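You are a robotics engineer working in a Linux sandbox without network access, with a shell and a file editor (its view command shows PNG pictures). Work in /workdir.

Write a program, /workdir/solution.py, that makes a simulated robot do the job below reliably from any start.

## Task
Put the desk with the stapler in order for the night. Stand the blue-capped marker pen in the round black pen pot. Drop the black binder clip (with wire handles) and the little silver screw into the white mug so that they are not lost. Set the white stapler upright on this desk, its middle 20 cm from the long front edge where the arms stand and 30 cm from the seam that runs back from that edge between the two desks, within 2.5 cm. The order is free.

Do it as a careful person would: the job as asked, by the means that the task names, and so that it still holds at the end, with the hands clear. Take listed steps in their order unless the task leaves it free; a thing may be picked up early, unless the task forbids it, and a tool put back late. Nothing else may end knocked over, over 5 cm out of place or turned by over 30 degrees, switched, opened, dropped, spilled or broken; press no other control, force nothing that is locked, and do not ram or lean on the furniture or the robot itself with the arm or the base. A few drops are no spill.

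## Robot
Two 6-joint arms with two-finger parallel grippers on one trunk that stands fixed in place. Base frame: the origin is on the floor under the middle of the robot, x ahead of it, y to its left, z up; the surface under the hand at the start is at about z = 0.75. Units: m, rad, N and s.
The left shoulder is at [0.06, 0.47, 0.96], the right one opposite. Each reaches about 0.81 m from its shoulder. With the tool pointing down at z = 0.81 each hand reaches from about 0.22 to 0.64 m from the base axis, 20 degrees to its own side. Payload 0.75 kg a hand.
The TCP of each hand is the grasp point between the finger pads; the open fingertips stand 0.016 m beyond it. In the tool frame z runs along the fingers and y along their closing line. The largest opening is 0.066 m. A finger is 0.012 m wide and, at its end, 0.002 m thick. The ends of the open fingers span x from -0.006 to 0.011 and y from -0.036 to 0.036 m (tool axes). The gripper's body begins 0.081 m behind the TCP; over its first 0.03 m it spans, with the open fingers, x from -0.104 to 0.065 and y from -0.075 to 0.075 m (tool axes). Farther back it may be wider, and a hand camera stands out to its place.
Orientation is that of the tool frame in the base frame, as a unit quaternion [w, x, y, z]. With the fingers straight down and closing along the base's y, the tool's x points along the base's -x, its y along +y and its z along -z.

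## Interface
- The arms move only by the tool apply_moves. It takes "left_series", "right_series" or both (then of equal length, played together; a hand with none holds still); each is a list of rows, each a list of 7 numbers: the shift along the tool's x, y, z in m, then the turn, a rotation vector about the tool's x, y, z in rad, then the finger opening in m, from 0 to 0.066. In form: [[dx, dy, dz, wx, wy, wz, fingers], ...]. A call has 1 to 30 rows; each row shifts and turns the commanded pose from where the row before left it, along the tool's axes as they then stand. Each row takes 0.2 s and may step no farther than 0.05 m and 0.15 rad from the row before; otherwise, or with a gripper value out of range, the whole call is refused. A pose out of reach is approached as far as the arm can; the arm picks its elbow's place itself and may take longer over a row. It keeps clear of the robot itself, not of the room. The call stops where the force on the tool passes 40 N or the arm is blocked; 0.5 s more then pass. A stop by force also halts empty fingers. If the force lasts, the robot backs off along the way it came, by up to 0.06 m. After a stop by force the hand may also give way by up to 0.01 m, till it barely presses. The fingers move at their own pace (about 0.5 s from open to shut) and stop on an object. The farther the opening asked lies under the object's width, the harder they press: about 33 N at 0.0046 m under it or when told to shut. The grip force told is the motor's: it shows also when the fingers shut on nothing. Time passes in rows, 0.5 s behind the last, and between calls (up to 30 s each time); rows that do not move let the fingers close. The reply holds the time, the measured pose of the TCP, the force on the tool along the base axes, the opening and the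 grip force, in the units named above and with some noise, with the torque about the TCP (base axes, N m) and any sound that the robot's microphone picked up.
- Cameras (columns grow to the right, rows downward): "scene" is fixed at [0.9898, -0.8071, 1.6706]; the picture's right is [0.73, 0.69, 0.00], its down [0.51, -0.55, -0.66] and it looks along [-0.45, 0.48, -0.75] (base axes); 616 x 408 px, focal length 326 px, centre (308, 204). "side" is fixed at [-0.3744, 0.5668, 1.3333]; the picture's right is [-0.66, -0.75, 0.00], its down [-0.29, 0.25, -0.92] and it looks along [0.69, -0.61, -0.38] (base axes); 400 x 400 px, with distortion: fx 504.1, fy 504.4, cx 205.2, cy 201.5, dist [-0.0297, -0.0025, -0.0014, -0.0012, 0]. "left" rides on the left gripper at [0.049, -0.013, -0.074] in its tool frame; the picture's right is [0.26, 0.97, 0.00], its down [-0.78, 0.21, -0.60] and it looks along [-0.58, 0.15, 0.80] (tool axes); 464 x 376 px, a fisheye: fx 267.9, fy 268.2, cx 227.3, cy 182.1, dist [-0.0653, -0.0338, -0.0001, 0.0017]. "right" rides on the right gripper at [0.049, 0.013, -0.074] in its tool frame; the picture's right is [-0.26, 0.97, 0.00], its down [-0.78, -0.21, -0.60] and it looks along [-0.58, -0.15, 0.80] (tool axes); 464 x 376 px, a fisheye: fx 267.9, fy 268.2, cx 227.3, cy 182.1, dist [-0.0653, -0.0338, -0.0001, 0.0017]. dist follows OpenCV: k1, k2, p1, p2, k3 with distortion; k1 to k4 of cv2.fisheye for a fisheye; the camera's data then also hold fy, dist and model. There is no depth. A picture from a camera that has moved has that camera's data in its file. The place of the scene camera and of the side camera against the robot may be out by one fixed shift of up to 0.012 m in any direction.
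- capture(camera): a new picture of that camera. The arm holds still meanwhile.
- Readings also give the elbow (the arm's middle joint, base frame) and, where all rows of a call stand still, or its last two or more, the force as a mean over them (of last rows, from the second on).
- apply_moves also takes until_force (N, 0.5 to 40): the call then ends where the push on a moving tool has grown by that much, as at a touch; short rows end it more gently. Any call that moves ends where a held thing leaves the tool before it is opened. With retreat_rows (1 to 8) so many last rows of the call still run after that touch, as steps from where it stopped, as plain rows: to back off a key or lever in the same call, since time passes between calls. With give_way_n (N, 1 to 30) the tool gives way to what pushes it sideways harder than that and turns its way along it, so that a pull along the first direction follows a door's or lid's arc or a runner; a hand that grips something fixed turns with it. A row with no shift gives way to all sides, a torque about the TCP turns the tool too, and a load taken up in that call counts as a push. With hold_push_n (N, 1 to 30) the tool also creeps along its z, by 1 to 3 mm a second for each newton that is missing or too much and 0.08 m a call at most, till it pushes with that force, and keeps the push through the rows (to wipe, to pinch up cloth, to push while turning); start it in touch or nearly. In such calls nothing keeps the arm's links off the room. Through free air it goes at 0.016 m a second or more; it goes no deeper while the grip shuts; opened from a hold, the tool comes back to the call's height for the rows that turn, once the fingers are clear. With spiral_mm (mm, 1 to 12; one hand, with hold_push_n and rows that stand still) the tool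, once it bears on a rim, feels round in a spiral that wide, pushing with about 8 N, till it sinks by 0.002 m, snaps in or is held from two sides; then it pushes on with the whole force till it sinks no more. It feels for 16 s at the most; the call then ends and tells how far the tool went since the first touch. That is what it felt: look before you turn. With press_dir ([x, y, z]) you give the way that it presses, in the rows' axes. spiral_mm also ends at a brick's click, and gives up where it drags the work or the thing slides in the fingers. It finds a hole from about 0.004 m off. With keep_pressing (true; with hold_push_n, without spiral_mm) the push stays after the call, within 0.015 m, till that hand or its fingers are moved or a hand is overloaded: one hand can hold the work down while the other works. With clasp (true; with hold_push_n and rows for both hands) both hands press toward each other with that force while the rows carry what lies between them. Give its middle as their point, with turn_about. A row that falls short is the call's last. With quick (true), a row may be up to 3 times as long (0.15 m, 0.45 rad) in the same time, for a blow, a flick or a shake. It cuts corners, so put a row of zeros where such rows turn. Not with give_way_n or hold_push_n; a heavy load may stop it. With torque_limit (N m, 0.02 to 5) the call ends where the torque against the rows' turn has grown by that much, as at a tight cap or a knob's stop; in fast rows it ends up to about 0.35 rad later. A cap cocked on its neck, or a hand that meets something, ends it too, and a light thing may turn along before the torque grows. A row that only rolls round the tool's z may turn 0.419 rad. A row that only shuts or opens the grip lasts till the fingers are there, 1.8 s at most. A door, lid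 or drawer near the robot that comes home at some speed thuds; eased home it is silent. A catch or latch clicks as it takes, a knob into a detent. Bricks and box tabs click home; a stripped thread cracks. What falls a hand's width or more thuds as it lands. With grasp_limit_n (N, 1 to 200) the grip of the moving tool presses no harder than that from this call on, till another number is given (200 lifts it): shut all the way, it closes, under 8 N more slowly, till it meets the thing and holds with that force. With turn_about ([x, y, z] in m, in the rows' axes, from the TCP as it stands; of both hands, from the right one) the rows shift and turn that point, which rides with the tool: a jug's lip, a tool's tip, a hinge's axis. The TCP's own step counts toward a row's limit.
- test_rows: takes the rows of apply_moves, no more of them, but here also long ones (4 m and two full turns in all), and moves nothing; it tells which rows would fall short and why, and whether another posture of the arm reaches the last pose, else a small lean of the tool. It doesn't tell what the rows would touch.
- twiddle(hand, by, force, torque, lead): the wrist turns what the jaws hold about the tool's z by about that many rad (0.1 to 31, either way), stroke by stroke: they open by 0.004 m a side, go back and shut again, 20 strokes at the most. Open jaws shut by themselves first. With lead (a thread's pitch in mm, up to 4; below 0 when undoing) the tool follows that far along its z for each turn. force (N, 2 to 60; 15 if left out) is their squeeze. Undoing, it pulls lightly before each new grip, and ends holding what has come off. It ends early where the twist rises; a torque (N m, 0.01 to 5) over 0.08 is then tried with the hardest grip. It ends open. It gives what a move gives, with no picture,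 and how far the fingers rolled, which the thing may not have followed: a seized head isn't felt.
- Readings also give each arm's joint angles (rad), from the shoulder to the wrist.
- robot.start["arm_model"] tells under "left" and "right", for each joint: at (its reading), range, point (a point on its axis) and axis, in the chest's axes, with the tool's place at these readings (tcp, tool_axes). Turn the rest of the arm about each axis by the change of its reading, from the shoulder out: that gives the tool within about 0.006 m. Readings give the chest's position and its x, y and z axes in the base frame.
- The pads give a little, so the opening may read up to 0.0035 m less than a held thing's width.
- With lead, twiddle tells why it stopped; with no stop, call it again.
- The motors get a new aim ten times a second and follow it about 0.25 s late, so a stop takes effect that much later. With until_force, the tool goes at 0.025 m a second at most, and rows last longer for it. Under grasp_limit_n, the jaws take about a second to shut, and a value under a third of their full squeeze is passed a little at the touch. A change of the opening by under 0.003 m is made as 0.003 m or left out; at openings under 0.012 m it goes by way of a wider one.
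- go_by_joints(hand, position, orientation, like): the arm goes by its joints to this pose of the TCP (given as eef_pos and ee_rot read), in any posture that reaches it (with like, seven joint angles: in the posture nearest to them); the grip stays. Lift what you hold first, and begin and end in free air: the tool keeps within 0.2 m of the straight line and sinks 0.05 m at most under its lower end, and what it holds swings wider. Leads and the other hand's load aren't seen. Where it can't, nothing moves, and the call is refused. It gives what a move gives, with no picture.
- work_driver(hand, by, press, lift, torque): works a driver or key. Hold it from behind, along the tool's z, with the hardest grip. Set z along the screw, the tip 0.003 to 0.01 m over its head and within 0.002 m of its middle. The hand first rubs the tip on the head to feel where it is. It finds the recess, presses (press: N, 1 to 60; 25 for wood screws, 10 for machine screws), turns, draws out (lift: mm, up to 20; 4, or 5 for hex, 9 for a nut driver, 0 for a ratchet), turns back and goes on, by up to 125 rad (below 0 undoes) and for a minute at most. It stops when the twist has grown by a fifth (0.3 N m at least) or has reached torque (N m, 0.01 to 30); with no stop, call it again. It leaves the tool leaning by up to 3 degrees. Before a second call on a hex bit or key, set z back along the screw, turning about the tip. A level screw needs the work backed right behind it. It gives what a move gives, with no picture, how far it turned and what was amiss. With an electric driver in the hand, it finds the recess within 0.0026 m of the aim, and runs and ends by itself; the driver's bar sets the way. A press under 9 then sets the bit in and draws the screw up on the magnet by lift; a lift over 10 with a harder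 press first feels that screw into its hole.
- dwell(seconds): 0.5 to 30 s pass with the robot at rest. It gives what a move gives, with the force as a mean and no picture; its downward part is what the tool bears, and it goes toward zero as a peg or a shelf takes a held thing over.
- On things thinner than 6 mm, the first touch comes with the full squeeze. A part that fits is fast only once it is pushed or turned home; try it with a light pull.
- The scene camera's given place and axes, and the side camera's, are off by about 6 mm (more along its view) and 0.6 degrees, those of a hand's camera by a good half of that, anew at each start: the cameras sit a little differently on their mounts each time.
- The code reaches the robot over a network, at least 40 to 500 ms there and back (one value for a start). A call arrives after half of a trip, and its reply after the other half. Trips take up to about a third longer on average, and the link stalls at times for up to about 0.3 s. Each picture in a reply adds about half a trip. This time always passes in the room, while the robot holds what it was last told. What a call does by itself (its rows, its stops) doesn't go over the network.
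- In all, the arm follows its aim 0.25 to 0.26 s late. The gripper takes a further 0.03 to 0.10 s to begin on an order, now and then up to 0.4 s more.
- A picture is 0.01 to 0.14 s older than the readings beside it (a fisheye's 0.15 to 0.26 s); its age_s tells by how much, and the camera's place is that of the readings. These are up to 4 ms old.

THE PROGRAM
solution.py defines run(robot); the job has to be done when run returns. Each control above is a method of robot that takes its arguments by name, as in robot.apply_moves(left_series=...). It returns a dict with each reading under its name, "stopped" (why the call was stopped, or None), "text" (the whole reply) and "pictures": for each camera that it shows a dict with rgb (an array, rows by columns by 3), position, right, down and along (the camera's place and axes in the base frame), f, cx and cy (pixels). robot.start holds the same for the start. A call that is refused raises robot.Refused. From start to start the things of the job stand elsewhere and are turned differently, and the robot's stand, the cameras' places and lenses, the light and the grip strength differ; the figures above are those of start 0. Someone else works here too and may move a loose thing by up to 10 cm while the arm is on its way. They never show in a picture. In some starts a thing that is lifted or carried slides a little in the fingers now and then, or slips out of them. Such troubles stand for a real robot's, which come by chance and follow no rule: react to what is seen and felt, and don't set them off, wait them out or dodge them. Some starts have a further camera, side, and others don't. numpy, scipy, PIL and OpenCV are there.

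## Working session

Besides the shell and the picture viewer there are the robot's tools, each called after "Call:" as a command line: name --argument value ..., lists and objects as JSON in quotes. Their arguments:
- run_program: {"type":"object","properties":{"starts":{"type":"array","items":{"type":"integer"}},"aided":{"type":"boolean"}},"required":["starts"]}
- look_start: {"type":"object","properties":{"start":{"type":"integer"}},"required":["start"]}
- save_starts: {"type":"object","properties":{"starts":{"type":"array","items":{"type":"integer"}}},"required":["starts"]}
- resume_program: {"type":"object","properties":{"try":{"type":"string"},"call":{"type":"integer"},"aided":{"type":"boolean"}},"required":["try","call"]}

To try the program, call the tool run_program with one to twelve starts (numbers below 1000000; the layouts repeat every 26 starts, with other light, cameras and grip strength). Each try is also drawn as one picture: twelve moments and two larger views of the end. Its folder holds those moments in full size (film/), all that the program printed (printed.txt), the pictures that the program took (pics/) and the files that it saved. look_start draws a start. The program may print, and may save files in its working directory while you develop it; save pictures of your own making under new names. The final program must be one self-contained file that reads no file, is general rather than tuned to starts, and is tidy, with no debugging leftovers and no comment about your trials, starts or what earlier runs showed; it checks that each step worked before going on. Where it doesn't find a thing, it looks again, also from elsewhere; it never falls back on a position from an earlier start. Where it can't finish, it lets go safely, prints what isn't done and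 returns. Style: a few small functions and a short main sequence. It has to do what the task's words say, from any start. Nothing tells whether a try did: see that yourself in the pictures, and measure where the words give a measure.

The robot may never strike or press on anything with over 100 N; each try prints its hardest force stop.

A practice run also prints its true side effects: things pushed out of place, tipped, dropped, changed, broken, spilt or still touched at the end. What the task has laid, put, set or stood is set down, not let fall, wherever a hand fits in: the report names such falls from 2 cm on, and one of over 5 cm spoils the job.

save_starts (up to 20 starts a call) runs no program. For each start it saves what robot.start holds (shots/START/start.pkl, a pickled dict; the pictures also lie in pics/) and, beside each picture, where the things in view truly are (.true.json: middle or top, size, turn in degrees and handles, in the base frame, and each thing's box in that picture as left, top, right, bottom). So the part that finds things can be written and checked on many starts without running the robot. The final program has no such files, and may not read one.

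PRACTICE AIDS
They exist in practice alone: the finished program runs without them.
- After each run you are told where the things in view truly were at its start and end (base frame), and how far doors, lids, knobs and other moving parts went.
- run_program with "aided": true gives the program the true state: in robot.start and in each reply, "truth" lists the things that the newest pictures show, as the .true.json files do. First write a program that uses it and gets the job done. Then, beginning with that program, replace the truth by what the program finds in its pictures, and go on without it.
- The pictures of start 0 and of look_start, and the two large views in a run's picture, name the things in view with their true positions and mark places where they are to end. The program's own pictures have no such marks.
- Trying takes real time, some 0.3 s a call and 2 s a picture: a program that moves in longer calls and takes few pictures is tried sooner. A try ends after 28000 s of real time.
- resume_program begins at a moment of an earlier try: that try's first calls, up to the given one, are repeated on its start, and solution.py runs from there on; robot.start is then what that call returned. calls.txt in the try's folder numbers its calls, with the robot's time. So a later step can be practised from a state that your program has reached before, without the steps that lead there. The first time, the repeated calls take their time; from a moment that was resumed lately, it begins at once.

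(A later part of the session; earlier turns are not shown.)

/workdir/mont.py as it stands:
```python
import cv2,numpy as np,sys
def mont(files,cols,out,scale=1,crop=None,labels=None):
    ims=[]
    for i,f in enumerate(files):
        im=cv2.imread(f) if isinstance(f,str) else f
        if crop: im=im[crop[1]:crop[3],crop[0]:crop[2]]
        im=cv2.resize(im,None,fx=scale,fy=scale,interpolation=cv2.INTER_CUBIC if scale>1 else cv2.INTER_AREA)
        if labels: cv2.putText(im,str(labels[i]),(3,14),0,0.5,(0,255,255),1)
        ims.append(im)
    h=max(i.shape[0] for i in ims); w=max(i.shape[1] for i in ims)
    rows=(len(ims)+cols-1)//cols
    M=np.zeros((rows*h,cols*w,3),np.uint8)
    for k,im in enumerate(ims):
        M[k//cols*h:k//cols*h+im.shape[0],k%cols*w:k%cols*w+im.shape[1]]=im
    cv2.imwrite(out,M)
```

View /workdir/v/a.png

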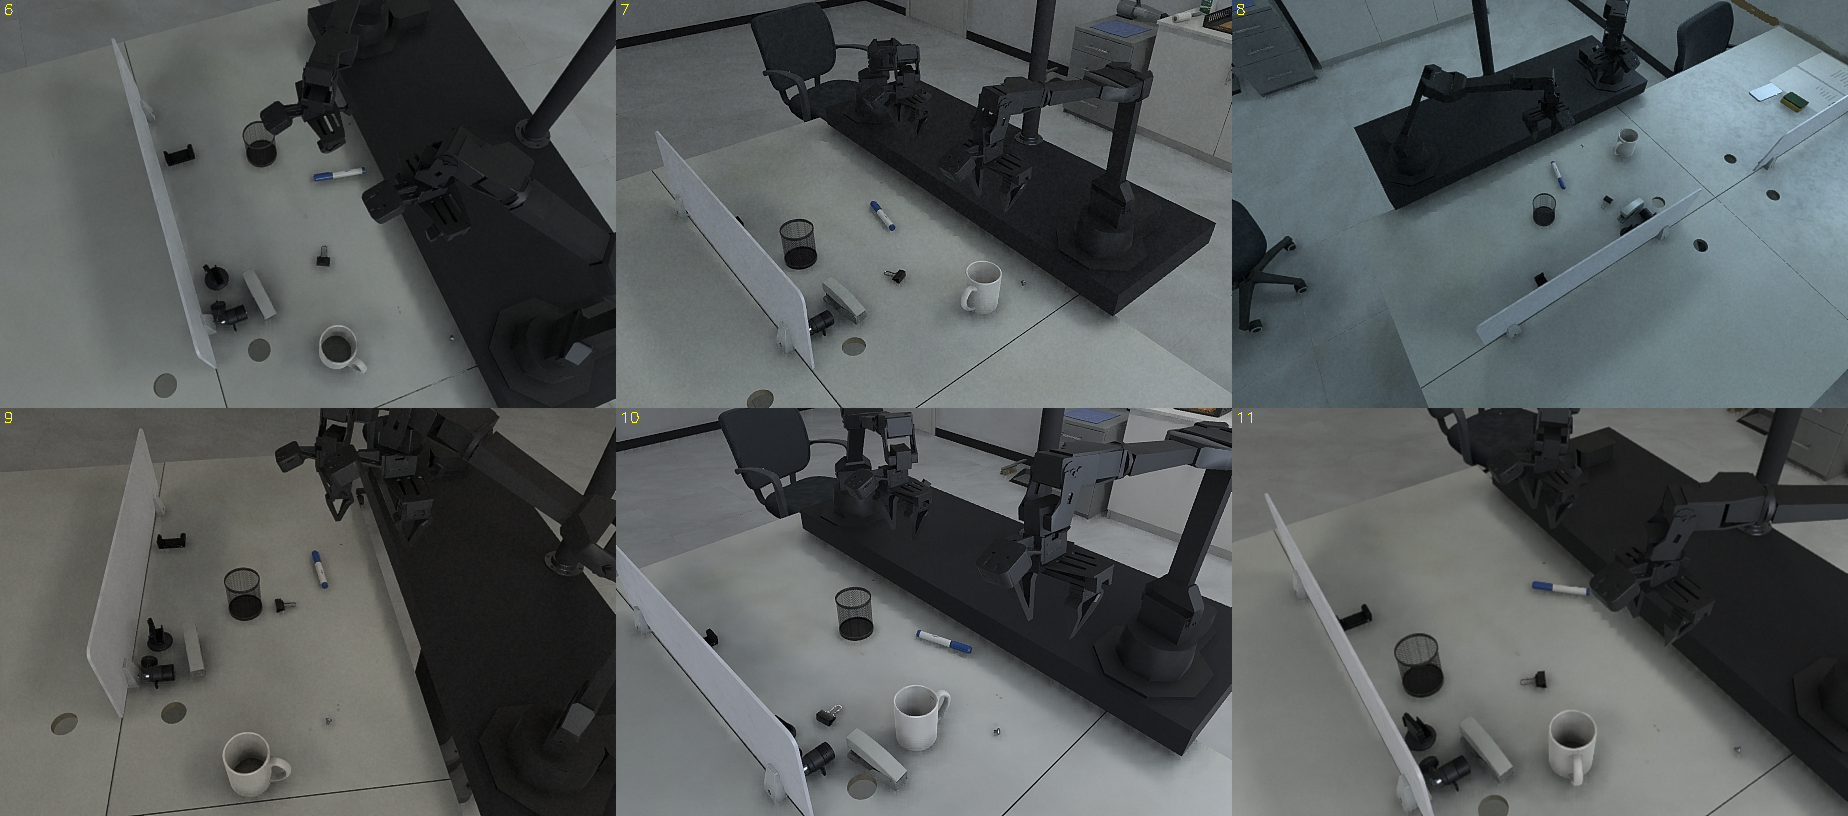

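View /workdir/v/b.png

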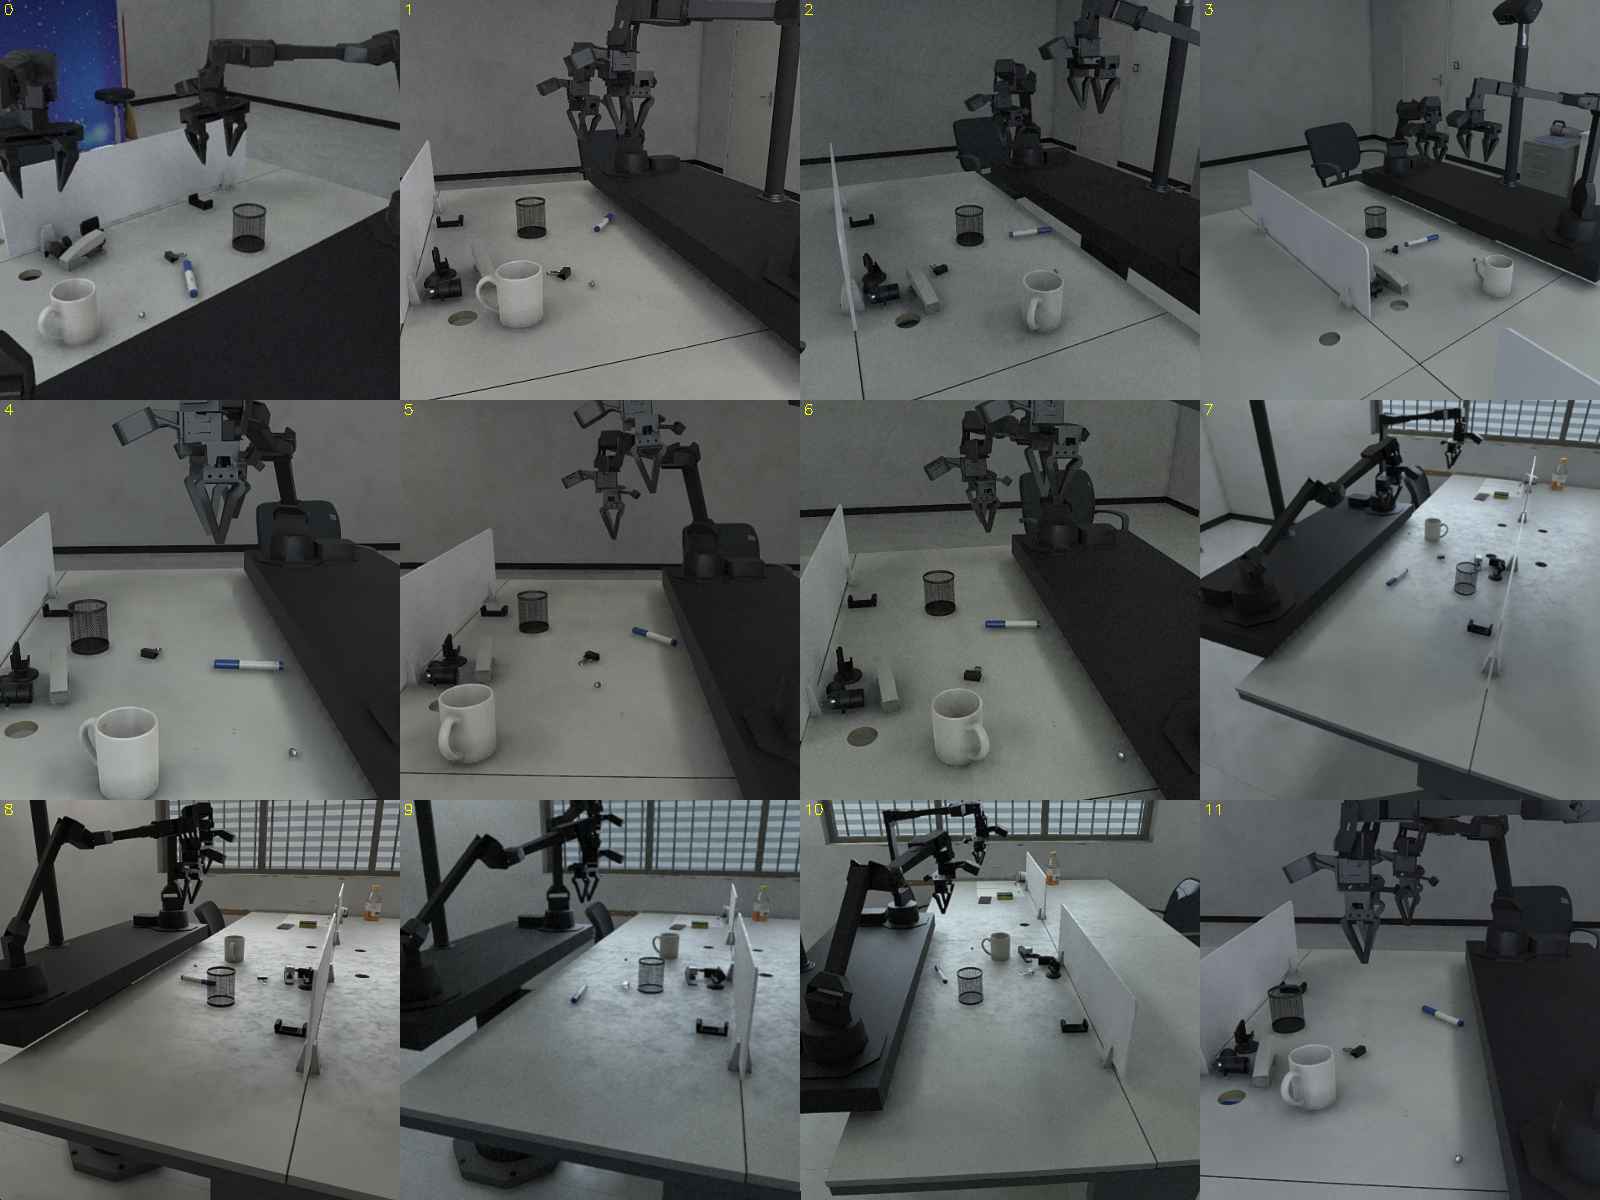

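View /workdir/v/c.png

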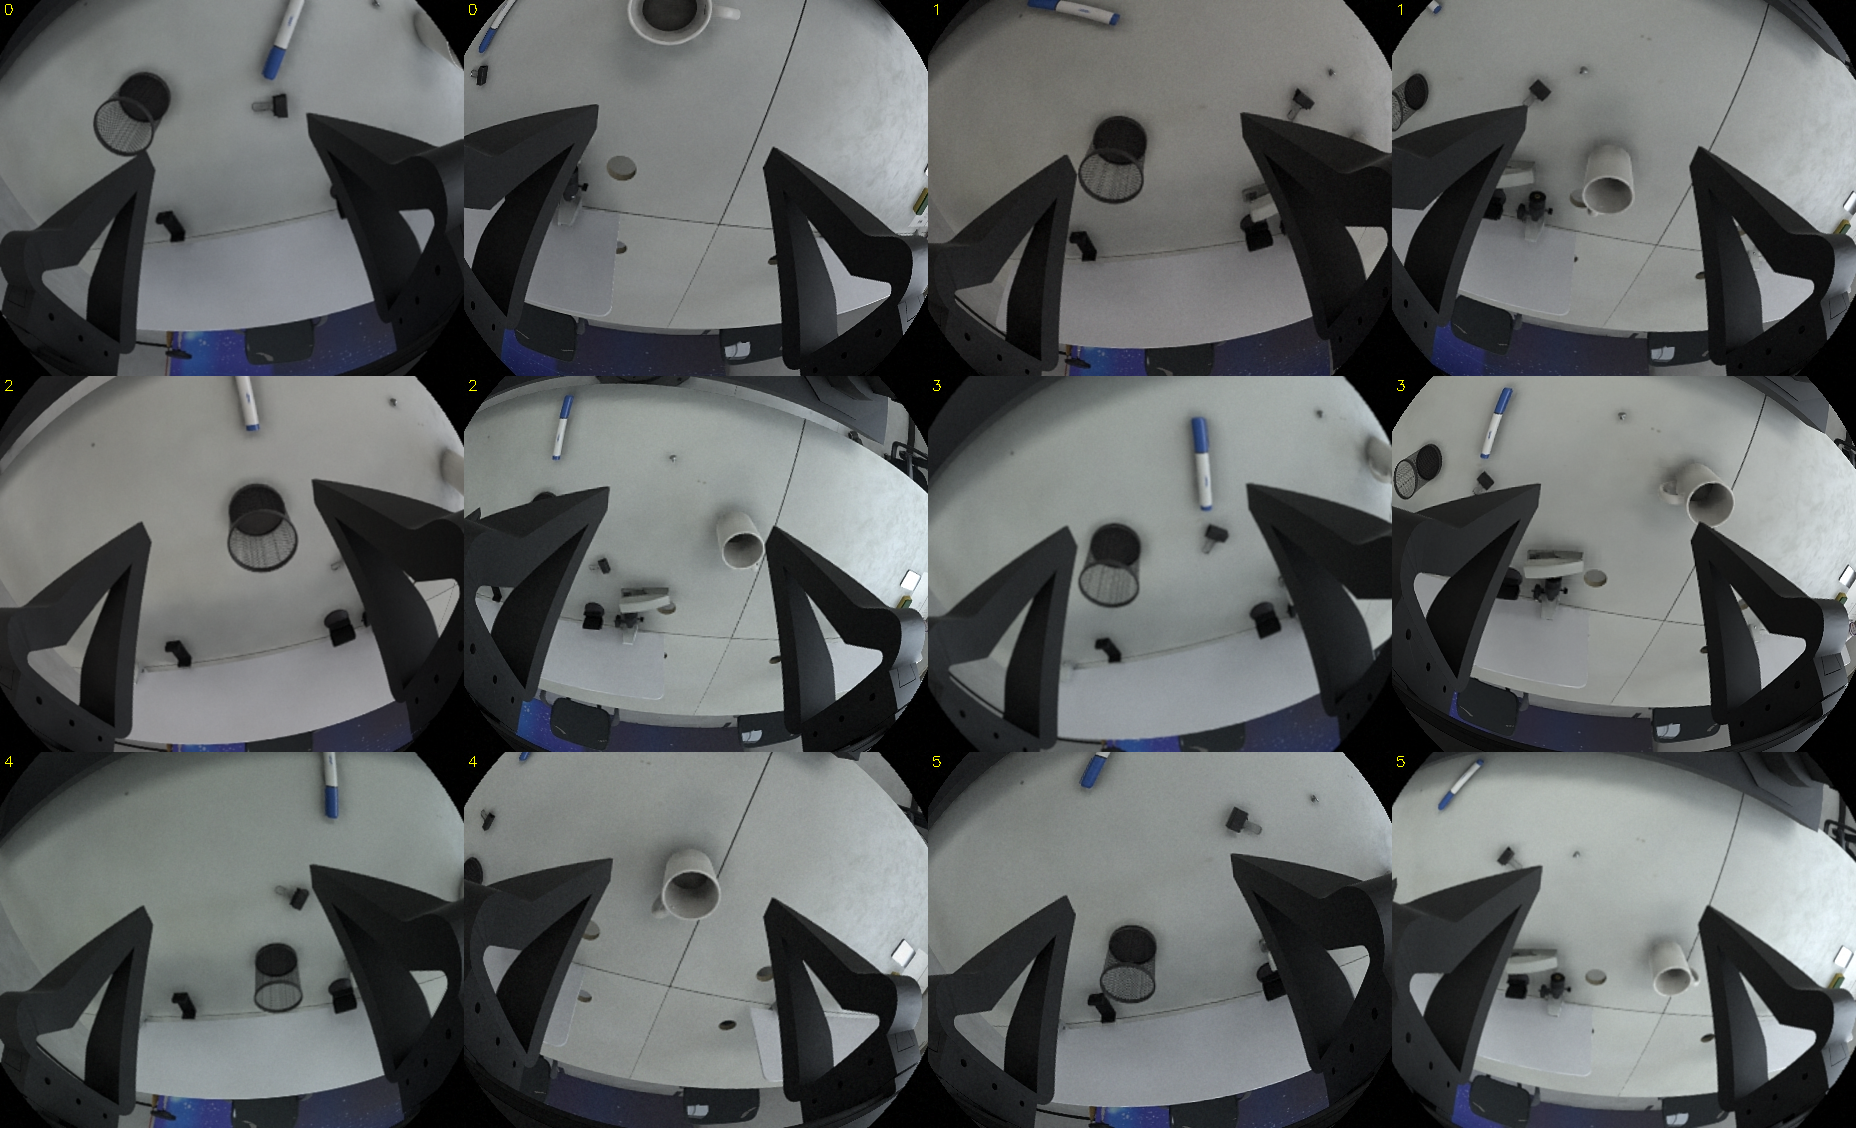

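```bash
cd /workdir; cat > camlib.py <<'E'
import numpy as np, cv2, json, glob, pickle
def axes(p): return np.array([p['right'],p['down'],p['along']],float)
def project(p,X):
    X=np.asarray(X,float); c=(X-np.asarray(p['position']))@axes(p).T
    if p.get('model')=='fisheye':
        r=np.hypot(c[...,0],c[...,1]); th=np.arctan2(r,c[...,2]); k=p['dist']
        td=th*(1+k[0]*th**2+k[1]*th**4+k[2]*th**6+k[3]*th**8)
        x=c[...,0]*td/np.maximum(r,1e-9); y=c[...,1]*td/np.maximum(r,1e-9)
    else:
        x=c[...,0]/c[...,2]; y=c[...,1]/c[...,2]
        if 'dist' in p:
            k1,k2,p1,p2,k3=p['dist']; r2=x*x+y*y; g=1+k1*r2+k2*r2**2+k3*r2**3
            x,y=x*g+2*p1*x*y+p2*(r2+2*x*x), y*g+p1*(r2+2*y*y)+2*p2*x*y
    return np.stack([p['f']*x+p['cx'],p.get('fy',p['f'])*y+p['cy']],-1)
def truth(s):
    th={}
    for f in glob.glob(f'shots/{s}/pics/*.true.json'):
        for t in json.load(open(f))['things']: th[t['name']]=t
    return th
def start(s): return pickle.load(open(f'shots/{s}/start.pkl','rb'))
E
python3 -c "
from camlib import *
from mont import *
ims=[]
for s in range(1,7):
    st=start(s); th=truth(s)
    for c in ('right','left'):
        p=st['pictures'][c]; im=p['rgb'][...,::-1].copy()
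        for t in json.load(open(f'shots/{s}/pics/000_{c}.true.json'))['things']:
            if 'box' in t and 'size' in t:
                b=t['box']; cv2.rectangle(im,b[:2],b[2:],(255,0,255))
        for n,t in th.items():
            if 'size' in t and 'centre' in t:
                u=project(p,t['centre']); cv2.drawMarker(im,tuple(int(round(a)) for a in u),(0,255,0),0,7)
        ims.append(im)
        print(s,c,p['f'],p['fy'],p['cx'],p['cy'],p['dist'],p['rgb'].shape)
mont(ims,4,'v/a.png')
"
```

```text
1 right 267.9 268.2 227.3 182.1 [-0.0653 -0.0338 -0.0001  0.0017] (376, 464, 3)
1 left 267.9 268.2 227.3 182.1 [-0.0653 -0.0338 -0.0001  0.0017] (376, 464, 3)
2 right 267.9 268.2 227.3 182.1 [-0.0653 -0.0338 -0.0001  0.0017] (376, 464, 3)
2 left 267.9 268.2 227.3 182.1 [-0.0653 -0.0338 -0.0001  0.0017] (376, 464, 3)
3 right 267.9 268.2 227.3 182.1 [-0.0653 -0.0338 -0.0001  0.0017] (376, 464, 3)
3 left 267.9 268.2 227.3 182.1 [-0.0653 -0.0338 -0.0001  0.0017] (376, 464, 3)
4 right 267.9 268.2 227.3 182.1 [-0.0653 -0.0338 -0.0001  0.0017] (376, 464, 3)
4 left 267.9 268.2 227.3 182.1 [-0.0653 -0.0338 -0.0001  0.0017] (376, 464, 3)
5 right 267.9 268.2 227.3 182.1 [-0.0653 -0.0338 -0.0001  0.0017] (376, 464, 3)
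5 left 267.9 268.2 227.3 182.1 [-0.0653 -0.0338 -0.0001  0.0017] (376, 464, 3)
6 right 267.9 268.2 227.3 182.1 [-0.0653 -0.0338 -0.0001  0.0017] (376, 464, 3)
6 left 267.9 268.2 227.3 182.1 [-0.0653 -0.0338 -0.0001  0.0017] (376, 464, 3)
```

View /workdir/v/a.png

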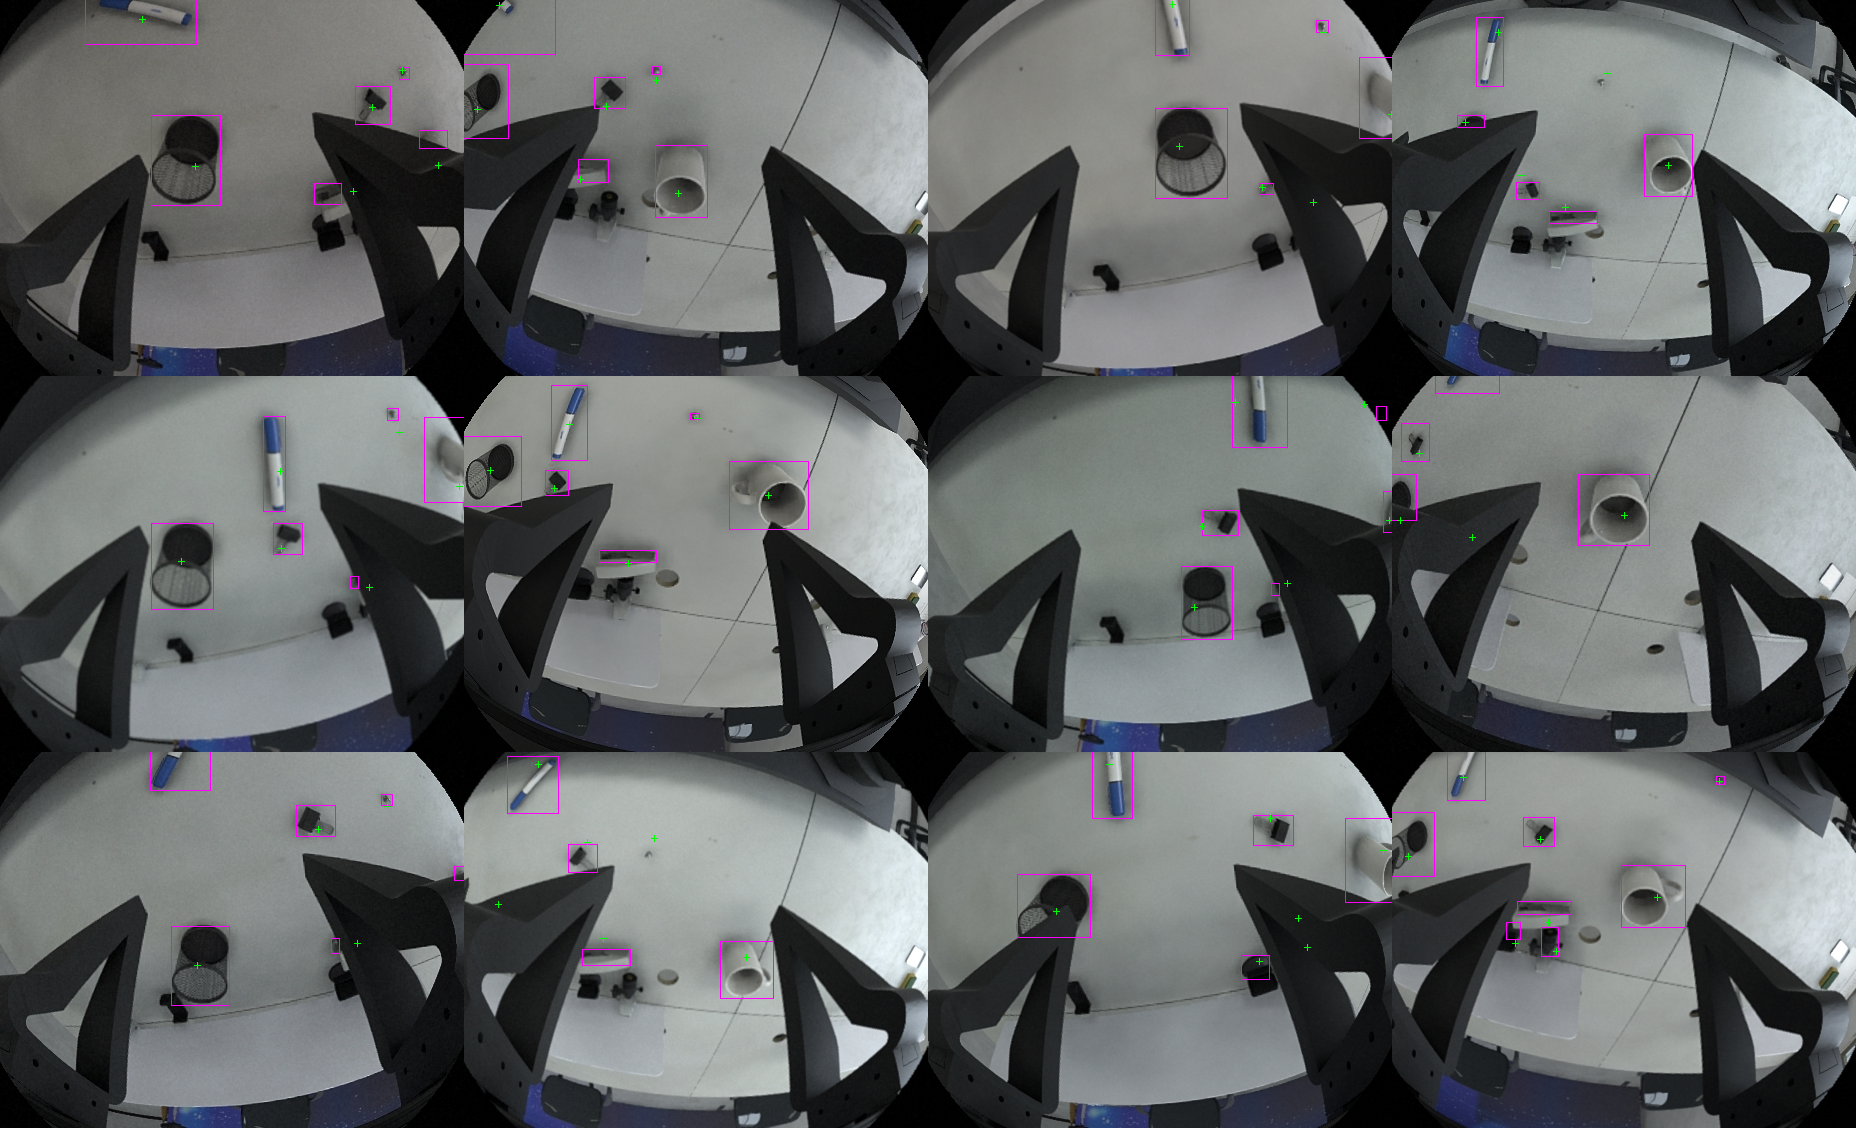

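```bash
cd /workdir; cat > solution.py <<'E'
import numpy as np, pickle, time
from scipy.spatial.transform import Rotation as Rot
LOG=[]
def pose(r,h):
    q=r[h+'_ee_rot']; return np.array(r[h+'_eef_pos']), Rot.from_quat([q[1],q[2],q[3],q[0]]).as_matrix()
def rows_to(p0,R0,p1,R1,g,step=0.04,turn=0.12):
    w=Rot.from_matrix(R0.T@R1).as_rotvec()
    n=max(1,int(np.ceil(max(np.linalg.norm(p1-p0)/step,np.linalg.norm(w)/turn))))
    rows=[];R=R0
    for i in range(n):
        rows.append([*(R.T@(p1-p0)/n),*(w/n),g]); R=R@Rot.from_rotvec(w/n).as_matrix()
    return [[float(a) for a in r] for r in rows]
def down(yaw=0,pitch=0):
    return Rot.from_euler('ZY',[yaw,-pitch],degrees=True).as_matrix()@np.diag([-1.,1,-1])
def run(robot):
    r=robot.start
    print(dir(robot))
    for i in range(3):
        t=time.time(); r=robot.apply_moves(left_series=[[0,0,0,0,0,0,0.066]]); print(time.time()-t, list(r['pictures']), r['clock'], r['left_eef_pos'])
    print(r['text']); print(r.keys())
    t=time.time(); c=robot.capture(camera='left'); print(time.time()-t,c['text'],c.keys())
    p,R=pose(r,'left')
    print(robot.test_rows(left_series=[[-0.4,0,0.2,0,0,0,0.066]])['text'])
    for tgt,yaw,pitch in [((0.35,0.2,1.0),0,0),((0.35,0.2,0.9),0,0),((0.35,0.2,1.0),0,0),((0.45,0.15,1.0),0,-20),((0.45,0.3,1.0),-40,-20),((0.45,0.3,1.0),40,-20),((0.45,0.3,0.95),90,0)]:
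        p1,R1=np.array(tgt),down(yaw,pitch)
        t=time.time(); r=robot.apply_moves(left_series=rows_to(p,R,p1,R1,0.066)); 
        pm,Rm=pose(r,'left')
        print(tgt,yaw,pitch,round(time.time()-t,1),r['clock'],r['stopped'],(pm-p1).round(4),np.degrees(Rot.from_matrix(Rm@R1.T).as_rotvec()).round(2),r['left_force'],r['left_joint angles'])
        LOG.append(r)
        c=robot.capture(camera='left'); LOG.append(c)
        pm,Rm=pose(c,'left') if 'left_eef_pos' in c else (pm,Rm)
        print('    later',(pm-p1).round(4),c.get('clock'))
        p,R=p1,R1
    t=time.time();r=robot.go_by_joints(hand='left',position=[0.35,0.2,1.0],orientation=[0,0,1,0]); print(time.time()-t,r['text'])
    pickle.dump(LOG,open('log.pkl','wb'))
E
```

```text
(no output)
```

Call:
run_program --starts '[0]' --aided true

```text
start 0: the program ran to its end; ended at 20 s after 20 calls; force stops 0; side effects: none; picture: runs/002_start0/film.png
truly, at the start (base frame, m): marker pen middle [0.349, -0.049, 0.759], turned -33.0 degrees; pen pot middle [0.38, -0.264, 0.799], turned -50.0 degrees; furniture screw middle [0.312, 0.106, 0.756], turned -69.0 degrees; mug middle [0.344, 0.243, 0.797], turned 99.0 degrees; binder clip middle [0.451, -0.094, 0.758], turned 171.0 degrees; stapler middle [0.586, 0.076, 0.763], turned -80.0 degrees; front right desk top [0.39, -0.2, 0.75], turned -90.0 degrees; stapler arm middle [0.586, 0.074, 0.792], turned to 0.0 degrees (shut 0.0, open 7.0); staple magazine middle [0.586, 0.077, 0.771], turned to -0.0 degrees (shut 0.0, open 6.0); ball head thumb screw middle [0.646, 0.14, 0.768], turned to 0.0 degrees (shut 0.0, open 180.0); camera ball head middle [0.643, 0.111, 0.767], turned -90.0 degrees; ball head camera plate middle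 [0.667, 0.092, 0.767], turned to -0.0 degrees (shut 0.0, open 120.0); phone stand cradle middle [0.658, 0.012, 0.787], turned to 0.0 degrees (shut 0.0, open 50.0); phone stand middle [0.654, 0.009, 0.76], turned -81.0 degrees
truly, at the end (base frame, m): marker pen middle [0.349, -0.049, 0.759], turned -33.0 degrees; pen pot middle [0.38, -0.264, 0.799], turned -50.0 degrees; furniture screw middle [0.312, 0.106, 0.756], turned -69.0 degrees; mug middle [0.344, 0.243, 0.797], turned 99.0 degrees; binder clip middle [0.451, -0.094, 0.758], turned 171.0 degrees; stapler middle [0.586, 0.076, 0.763], turned -80.0 degrees; front right desk top [0.39, -0.2, 0.75], turned -90.0 degrees; stapler arm middle [0.586, 0.074, 0.792], turned to 0.0 degrees (shut 0.0, open 7.0); staple magazine middle [0.586, 0.077, 0.771], turned to -0.0 degrees (shut 0.0, open 6.0); camera ball head middle [0.643, 0.111, 0.767], turned -90.0 degrees; ball head thumb screw middle [0.646, 0.14, 0.768], turned to 0.0 degrees (shut 0.0, open 180.0); ball head camera plate middle [0.667, 0.092, 0.767], turned to -0.0 degrees (shut 0.0, open 120.0); phone stand cradle middle [0.658, 0.012, 0.787], turned to 0.0 degrees (shut 0.0, open 50.0); phone stand middle [0.654, 0.009, 0.76], turned -81.0 degrees
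truly, parts that move: stapler arm turns from 0 (shut) to 7 (open) degrees: 0 at the start, 0 to 0 on the way, 0 at the end; staple magazine turns from 0 (shut) to 6 (open) degrees: -0 at the start, -0 to -0 on the way, -0 at the end; ball head thumb screw turns from 0 (shut) to 180 (open) degrees: 0 at the start, 0 to 0 on the way, 0 at the end; ball head camera plate turns from 0 (shut) to 120 (open) degrees: -0 at the start, -0 to -0 on the way, -0 at the end; phone stand cradle turns from 0 (shut) to 50 (open) degrees: 0 at the start, 0 to 0 on the way, 0 at the end
force', 'right_mean force', 'right_moment', 'right_grip_width', 'right_gripper_force', 'right_joint angles', 'right_elbow', "left joints allow a turn about the tool's z of", 'chest position', 'chest axes', 'truth', 'pictures'])
0.912184476852417 taken dict_keys(['stopped', 'text', 'taken', 'truth', 'pictures'])
left hand would fall short: row 1 (row 1: the arm is stretched; short by 0.222 m and 0.0 rad; no clear posture reaches the last pose from here)
(0.35, 0.2, 1.0) 0 0 1.3 4.4 None [ 0.0028  0.0002 -0.0047] [0.57 0.8  0.23] [12.2, -10.7, 3.0] [0.744, 0.159, 0.0, 1.585, 0.002, 1.417, 0.745]
    later [ 0.0028  0.0002 -0.0047] None
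(0.35, 0.2, 0.9) 0 0 1.7 6.1 None [ 0.0012 -0.0019  0.008 ] [-0.57 -0.46  0.23] [2.4, -0.8, 5.0] [0.75, 0.229, 0.0, 1.794, 0.002, 1.107, 0.75]
    later [ 0.0012 -0.0019  0.008 ] None
(0.35, 0.2, 1.0) 0 0 1.4 7.7 None [-0.0013  0.0003 -0.013 ] [0.92 1.15 0.11] [-0.7, -0.4, -7.9] [0.75, 0.159, 0.0, 1.613, 0.002, 1.395, 0.75]
    later [-0.0013  0.0003 -0.013 ] None
(0.45, 0.15, 1.0) 0 -20 1.8 9.6 None [-0.0023 -0.0018  0.0036] [-0.27 -0.42 -0.19] [-17.0, 12.9, -6.4] [0.614, 0.883, 0.0, 0.394, 0.236, 2.135, 0.709]
    later [-0.0023 -0.0018  0.0036] None
(0.45, 0.3, 1.0) -40 -20 2.0 11.8 None [ 0.0018 -0.0064 -0.01  ] [0.14 1.4  0.28] [20.2, -11.0, 3.6] [0.457, 0.52, 0.0, 1.1, -0.077, 1.887, -0.25]
    later [ 0.0018 -0.0064 -0.01  ] None
(0.45, 0.3, 1.0) 40 -20 3.3 15.3 None [ 0.001  -0.002  -0.0093] [ 0.14  1.24 -0.45] [19.8, -5.7, 3.1] [0.279, 0.387, 0.0, 1.311, 0.293, 1.665, 0.967]
    later [ 0.001  -0.002  -0.0093] None
(0.45, 0.3, 0.95) 90 0 2.5 18.0 None [-0.0005 -0.002  -0.0058] [-0.08  1.22 -0.32] [15.6, -6.0, 1.1] [0.41, 0.288, 0.0, 1.576, 0.01, 1.297, 1.972]
    later [-0.0005 -0.002  -0.0058] None
2.0740649700164795 clock: 20.1
left_eef_pos: [0.3526, 0.1994, 0.9856]
left_ee_rot: [-0.013, -0.005, 1.0, 0.01]
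left_force: [13.3, -10.8, -0.1]
left_moment: [-0.23, -0.31, 0.01]
left_grip_width: 0.066
left_gripper_force: 0.1
left_joint angles: [0.745, 0.176, 0.0, 1.595, 0.003, 1.403, 0.754]
left_elbow: [0.142, 0.3951, 1.245]
right_eef_pos: [0.3344, -0.1157, 1.0331]
right_ee_rot: [-0.003, 0.0, 1.0, -0.005]
right_force: [6.4, 7.5, 5.7]
right_moment: [-0.24, 0.32, 0.01]
right_grip_width: 0.066
right_gripper_force: 0.0
right_joint angles: [0.913, 0.318, 0.0, 1.23, -0.002, 1.604, 0.911]
right_elbow: [0.1521, -0.3509, 1.2262]
chest position: [0.0001, 0.0001, 0.9599]
chest axes: [[1.0, 0.0, 0.0], [0.0, 1.0, 0.0], [0.0, 0.0, 1.0]]
```

```bash
cd /workdir; ls runs/002_start0 runs/002_start0/*/ | head -80; head -40 runs/002_start0/printed.txt; cat runs/002_start0/calls.txt
```

```text
runs/002_start0:
calls.txt
film
film.png
log.pkl
pics
printed.txt
solution.py

runs/002_start0/film/:
00_0s.png
01_0s.png
02_6s.png
03_6s.png
04_6s.png
05_12s.png
06_12s.png
07_18s.png
08_18s.png
09_18s.png
10_20s.png
11_20s.png

runs/002_start0/pics/:
000_left.json
000_left.png
000_right.json
000_right.png
000_scene.json
000_scene.png
000_side.json
000_side.png
004_left.json
004_left.png
007_left.json
007_left.png
010_left.json
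010_left.png
012_left.json
012_left.png
014_left.json
014_left.png
017_left.json
017_left.png
019_left.json
019_left.png
022_left.json
022_left.png
['Refused', '__class__', '__copy__', '__deepcopy__', '__delattr__', '__dict__', '__dir__', '__doc__', '__eq__', '__firstlineno__', '__format__', '__ge__', '__getattr__', '__getattribute__', '__getstate__', '__gt__', '__hash__', '__init__', '__init_subclass__', '__le__', '__lt__', '__module__', '__ne__', '__new__', '__reduce__', '__reduce_ex__', '__repr__', '__setattr__', '__sizeof__', '__static_attributes__', '__str__', '__subclasshook__', '__weakref__', '_answer', '_n', 'start']
0.9803786277770996 [] 0.8 [0.3899, 0.2379, 1.0336]
0.9639976024627686 [] 1.8 [0.3899, 0.2379, 1.0336]
0.9558894634246826 [] 2.7 [0.3899, 0.2379, 1.0336]
clock: 2.7
left_eef_pos: [0.3899, 0.2379, 1.0336]
left_ee_rot: [-0.004, 0.001, 1.0, 0.005]
left_force: [-0.1, 1.4, -1.7]
left_mean force: [-0.83, 1.35, -1.78]
left_moment: [-0.23, -0.16, -0.01]
left_grip_width: 0.066
left_gripper_force: 0.0
left_joint angles: [0.614, 0.159, 0.0, 1.457, -0.003, 1.539, 0.613]
left_elbow: [0.147, 0.4089, 1.2469]
right_eef_pos: [0.3347, -0.1155, 1.033]
right_ee_rot: [-0.003, 0.0, 1.0, -0.004]
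right_force: [5.3, 6.9, 5.6]
right_mean force: [6.51, 7.58, 5.53]
right_moment: [-0.26, 0.31, 0.0]
right_grip_width: 0.066
right_gripper_force: 0.2
right_joint angles: [0.913, 0.318, 0.0, 1.23, -0.002, 1.604, 0.911]
right_elbow: [0.1521, -0.3509, 1.2262]
left joints allow a turn about the tool's z of: [3.665, -2.443]
chest position: [0.0001, 0.0001, 0.9599]
chest axes: [[1.0, 0.0, 0.0], [0.0, 1.0, 0.0], [0.0, 0.0, 1.0]]
dict_keys(['stopped', 'text', 'clock', 'left_eef_pos', 'left_ee_rot', 'left_force', 'left_mean force', 'left_moment', 'left_grip_width', 'left_gripper_force', 'left_joint angles', 'left_elbow', 'right_eef_pos', 'right_ee_rot', 'right_force', 'right_mean force', 'right_moment', 'right_grip_width', 'right_gripper_force', 'right_joint angles', 'right_elbow', "left joints allow a turn about the tool's z of", 'chest position', 'chest axes', 'truth', 'pictures'])
0.912184476852417 taken dict_keys(['stopped', 'text', 'taken', 'truth', 'pictures'])
left hand would fall short: row 1 (row 1: the arm is stretched; short by 0.222 m and 0.0 rad; no clear posture reaches the last pose from here)
(0.35, 0.2, 1.0) 0 0 1.3 4.4 None [ 0.0028  0.0002 -0.0047] [0.57 0.8  0.23] [12.2, -10.7, 3.0] [0.744, 0.159, 0.0, 1.585, 0.002, 1.417, 0.745]
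    later [ 0.0028  0.0002 -0.0047] None
(0.35, 0.2, 0.9) 0 0 1.7 6.1 None [ 0.0012 -0.0019  0.008 ] [-0.57 -0.46  0.23] [2.4, -0.8, 5.0] [0.75, 0.229, 0.0, 1.794, 0.002, 1.107, 0.75]
    later [ 0.0012 -0.0019  0.008 ] None
(0.35, 0.2, 1.0) 0 0 1.4 7.7 None [-0.0013  0.0003 -0.013 ] [0.92 1.15 0.11] [-0.7, -0.4, -7.9] [0.75, 0.159, 0.0, 1.613, 0.002, 1.395, 0.75]
    later [-0.0013  0.0003 -0.013 ] None
(0.45, 0.15, 1.0) 0 -20 1.8 9.6 None [-0.0023 -0.0018  0.0036] [-0.27 -0.42 -0.19] [-17.0, 12.9, -6.4] [0.614, 0.883, 0.0, 0.394, 0.236, 2.135, 0.709]
    later [-0.0023 -0.0018  0.0036] None
(0.45, 0.3, 1.0) -40 -20 2.0 11.8 None [ 0.0018 -0.0064 -0.01  ] [0.14 1.4  0.28] [20.2, -11.0, 3.6] [0.457, 0.52, 0.0, 1.1, -0.077, 1.887, -0.25]
    later [ 0.0018 -0.0064 -0.01  ] None
(0.45, 0.3, 1.0) 40 -20 3.3 15.3 None [ 0.001  -0.002  -0.0093] [ 0.14  1.24 -0.45] [19.8, -5.7, 3.1] [0.279, 0.387, 0.0, 1.311, 0.293, 1.665, 0.967]
1 0.8 s apply_moves
2 1.8 s apply_moves
3 2.7 s apply_moves
4 2.9 s capture
5 3.2 s test_rows
6 4.4 s apply_moves
7 4.6 s capture
8 6.1 s apply_moves
9 6.3 s capture
10 7.7 s apply_moves
11 8.0 s capture
12 9.6 s apply_moves
13 9.8 s capture
14 11.8 s apply_moves
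15 12.1 s capture
16 15.3 s apply_moves
17 15.6 s capture
18 18.0 s apply_moves
19 18.2 s capture
20 20.1 s go_by_joints
```

```bash
cd /workdir; cat > solution.py <<'E'
import numpy as np, pickle, time
from scipy.spatial.transform import Rotation as Rot
LOG=[]
def pose(r,h):
    q=r[h+'_ee_rot']; return np.array(r[h+'_eef_pos']), Rot.from_quat([q[1],q[2],q[3],q[0]]).as_matrix()
def rows_to(p0,R0,p1,R1,g,step=0.04,turn=0.14):
    w=Rot.from_matrix(R0.T@R1).as_rotvec()
    n=max(1,int(np.ceil(max(np.linalg.norm(p1-p0)/step,np.linalg.norm(w)/turn))))
    rows=[];R=R0
    for i in range(n):
        rows.append([*(R.T@(p1-p0)/n),*(w/n),g]); R=R@Rot.from_rotvec(w/n).as_matrix()
    return [[float(a) for a in r] for r in rows]
def down(yaw=0,pitch=0,roll=0):
    return Rot.from_euler('ZYX',[yaw,-pitch,roll],degrees=True).as_matrix()@np.diag([-1.,1,-1])
def run(robot):
    r=robot.start
    p,R=pose(r,'right')
    robot.apply_moves(right_series=rows_to(p,R,np.array([0.3,-0.4,1.1]),down(),0.066))
    p,R=pose(r,'left')
    P=[((0.35,0.2,1.08),0,0,0),((0.35,0.2,0.95),0,0,0),((0.35,0.2,1.08),0,0,0),((0.35,0.1,1.05),0,0,0),((0.35,0.2,1.08),0,0,0),((0.35,0.35,1.05),0,0,0),((0.35,0.2,1.08),0,0,0),
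       ((0.35,0.2,1.08),0,20,0),((0.35,0.2,1.08),0,0,0),((0.35,0.2,1.05),0,-15,0),((0.35,0.2,1.08),0,0,0),
       ((0.35,0.2,1.08),30,0,0),((0.35,0.2,1.08),0,0,0),((0.35,0.2,1.08),-30,0,0),((0.35,0.2,1.08),0,0,0),
       ((0.35,0.2,1.08),0,0,20),((0.35,0.2,1.08),0,0,0),((0.35,0.2,1.08),0,0,-20),((0.35,0.2,1.08),0,0,0),
       ((0.25,0.35,1.0),0,0,0),((0.25,0.2,1.0),0,0,0),((0.3,0.05,1.0),20,0,0),((0.45,0.1,1.0),30,0,0),((0.45,0.0,1.0),70,0,0),((0.45,0.1,1.0),90,0,0),
       ((0.55,0.2,1.05),110,0,0),((0.6,0.35,1.05),130,0,0),((0.45,0.35,1.05),0,-10,0),((0.5,0.45,1.05),-50,0,0),((0.5,0.55,1.05),-90,0,0),((0.55,0.55,1.0),-120,0,0),((0.35,0.55,1.0),-60,0,0),((0.3,0.45,0.95),-30,0,0),((0.3,0.3,0.93),0,0,0)]
    for tgt,yaw,pitch,roll in P:
        p1,R1=np.array(tgt),down(yaw,pitch,roll)
        r=robot.apply_moves(left_series=rows_to(p,R,p1,R1,0.066)); 
        pm,Rm=pose(r,'left')
        c=robot.capture(camera='left'); LOG.append(dict(cmd=(p1,R1),r=r,c=c))
        if r['stopped']: print(tgt,r['stopped'])
        p,R=p1,R1
    pickle.dump((robot.start,LOG),open('log.pkl','wb'))
E
```

```text
(no output)
```

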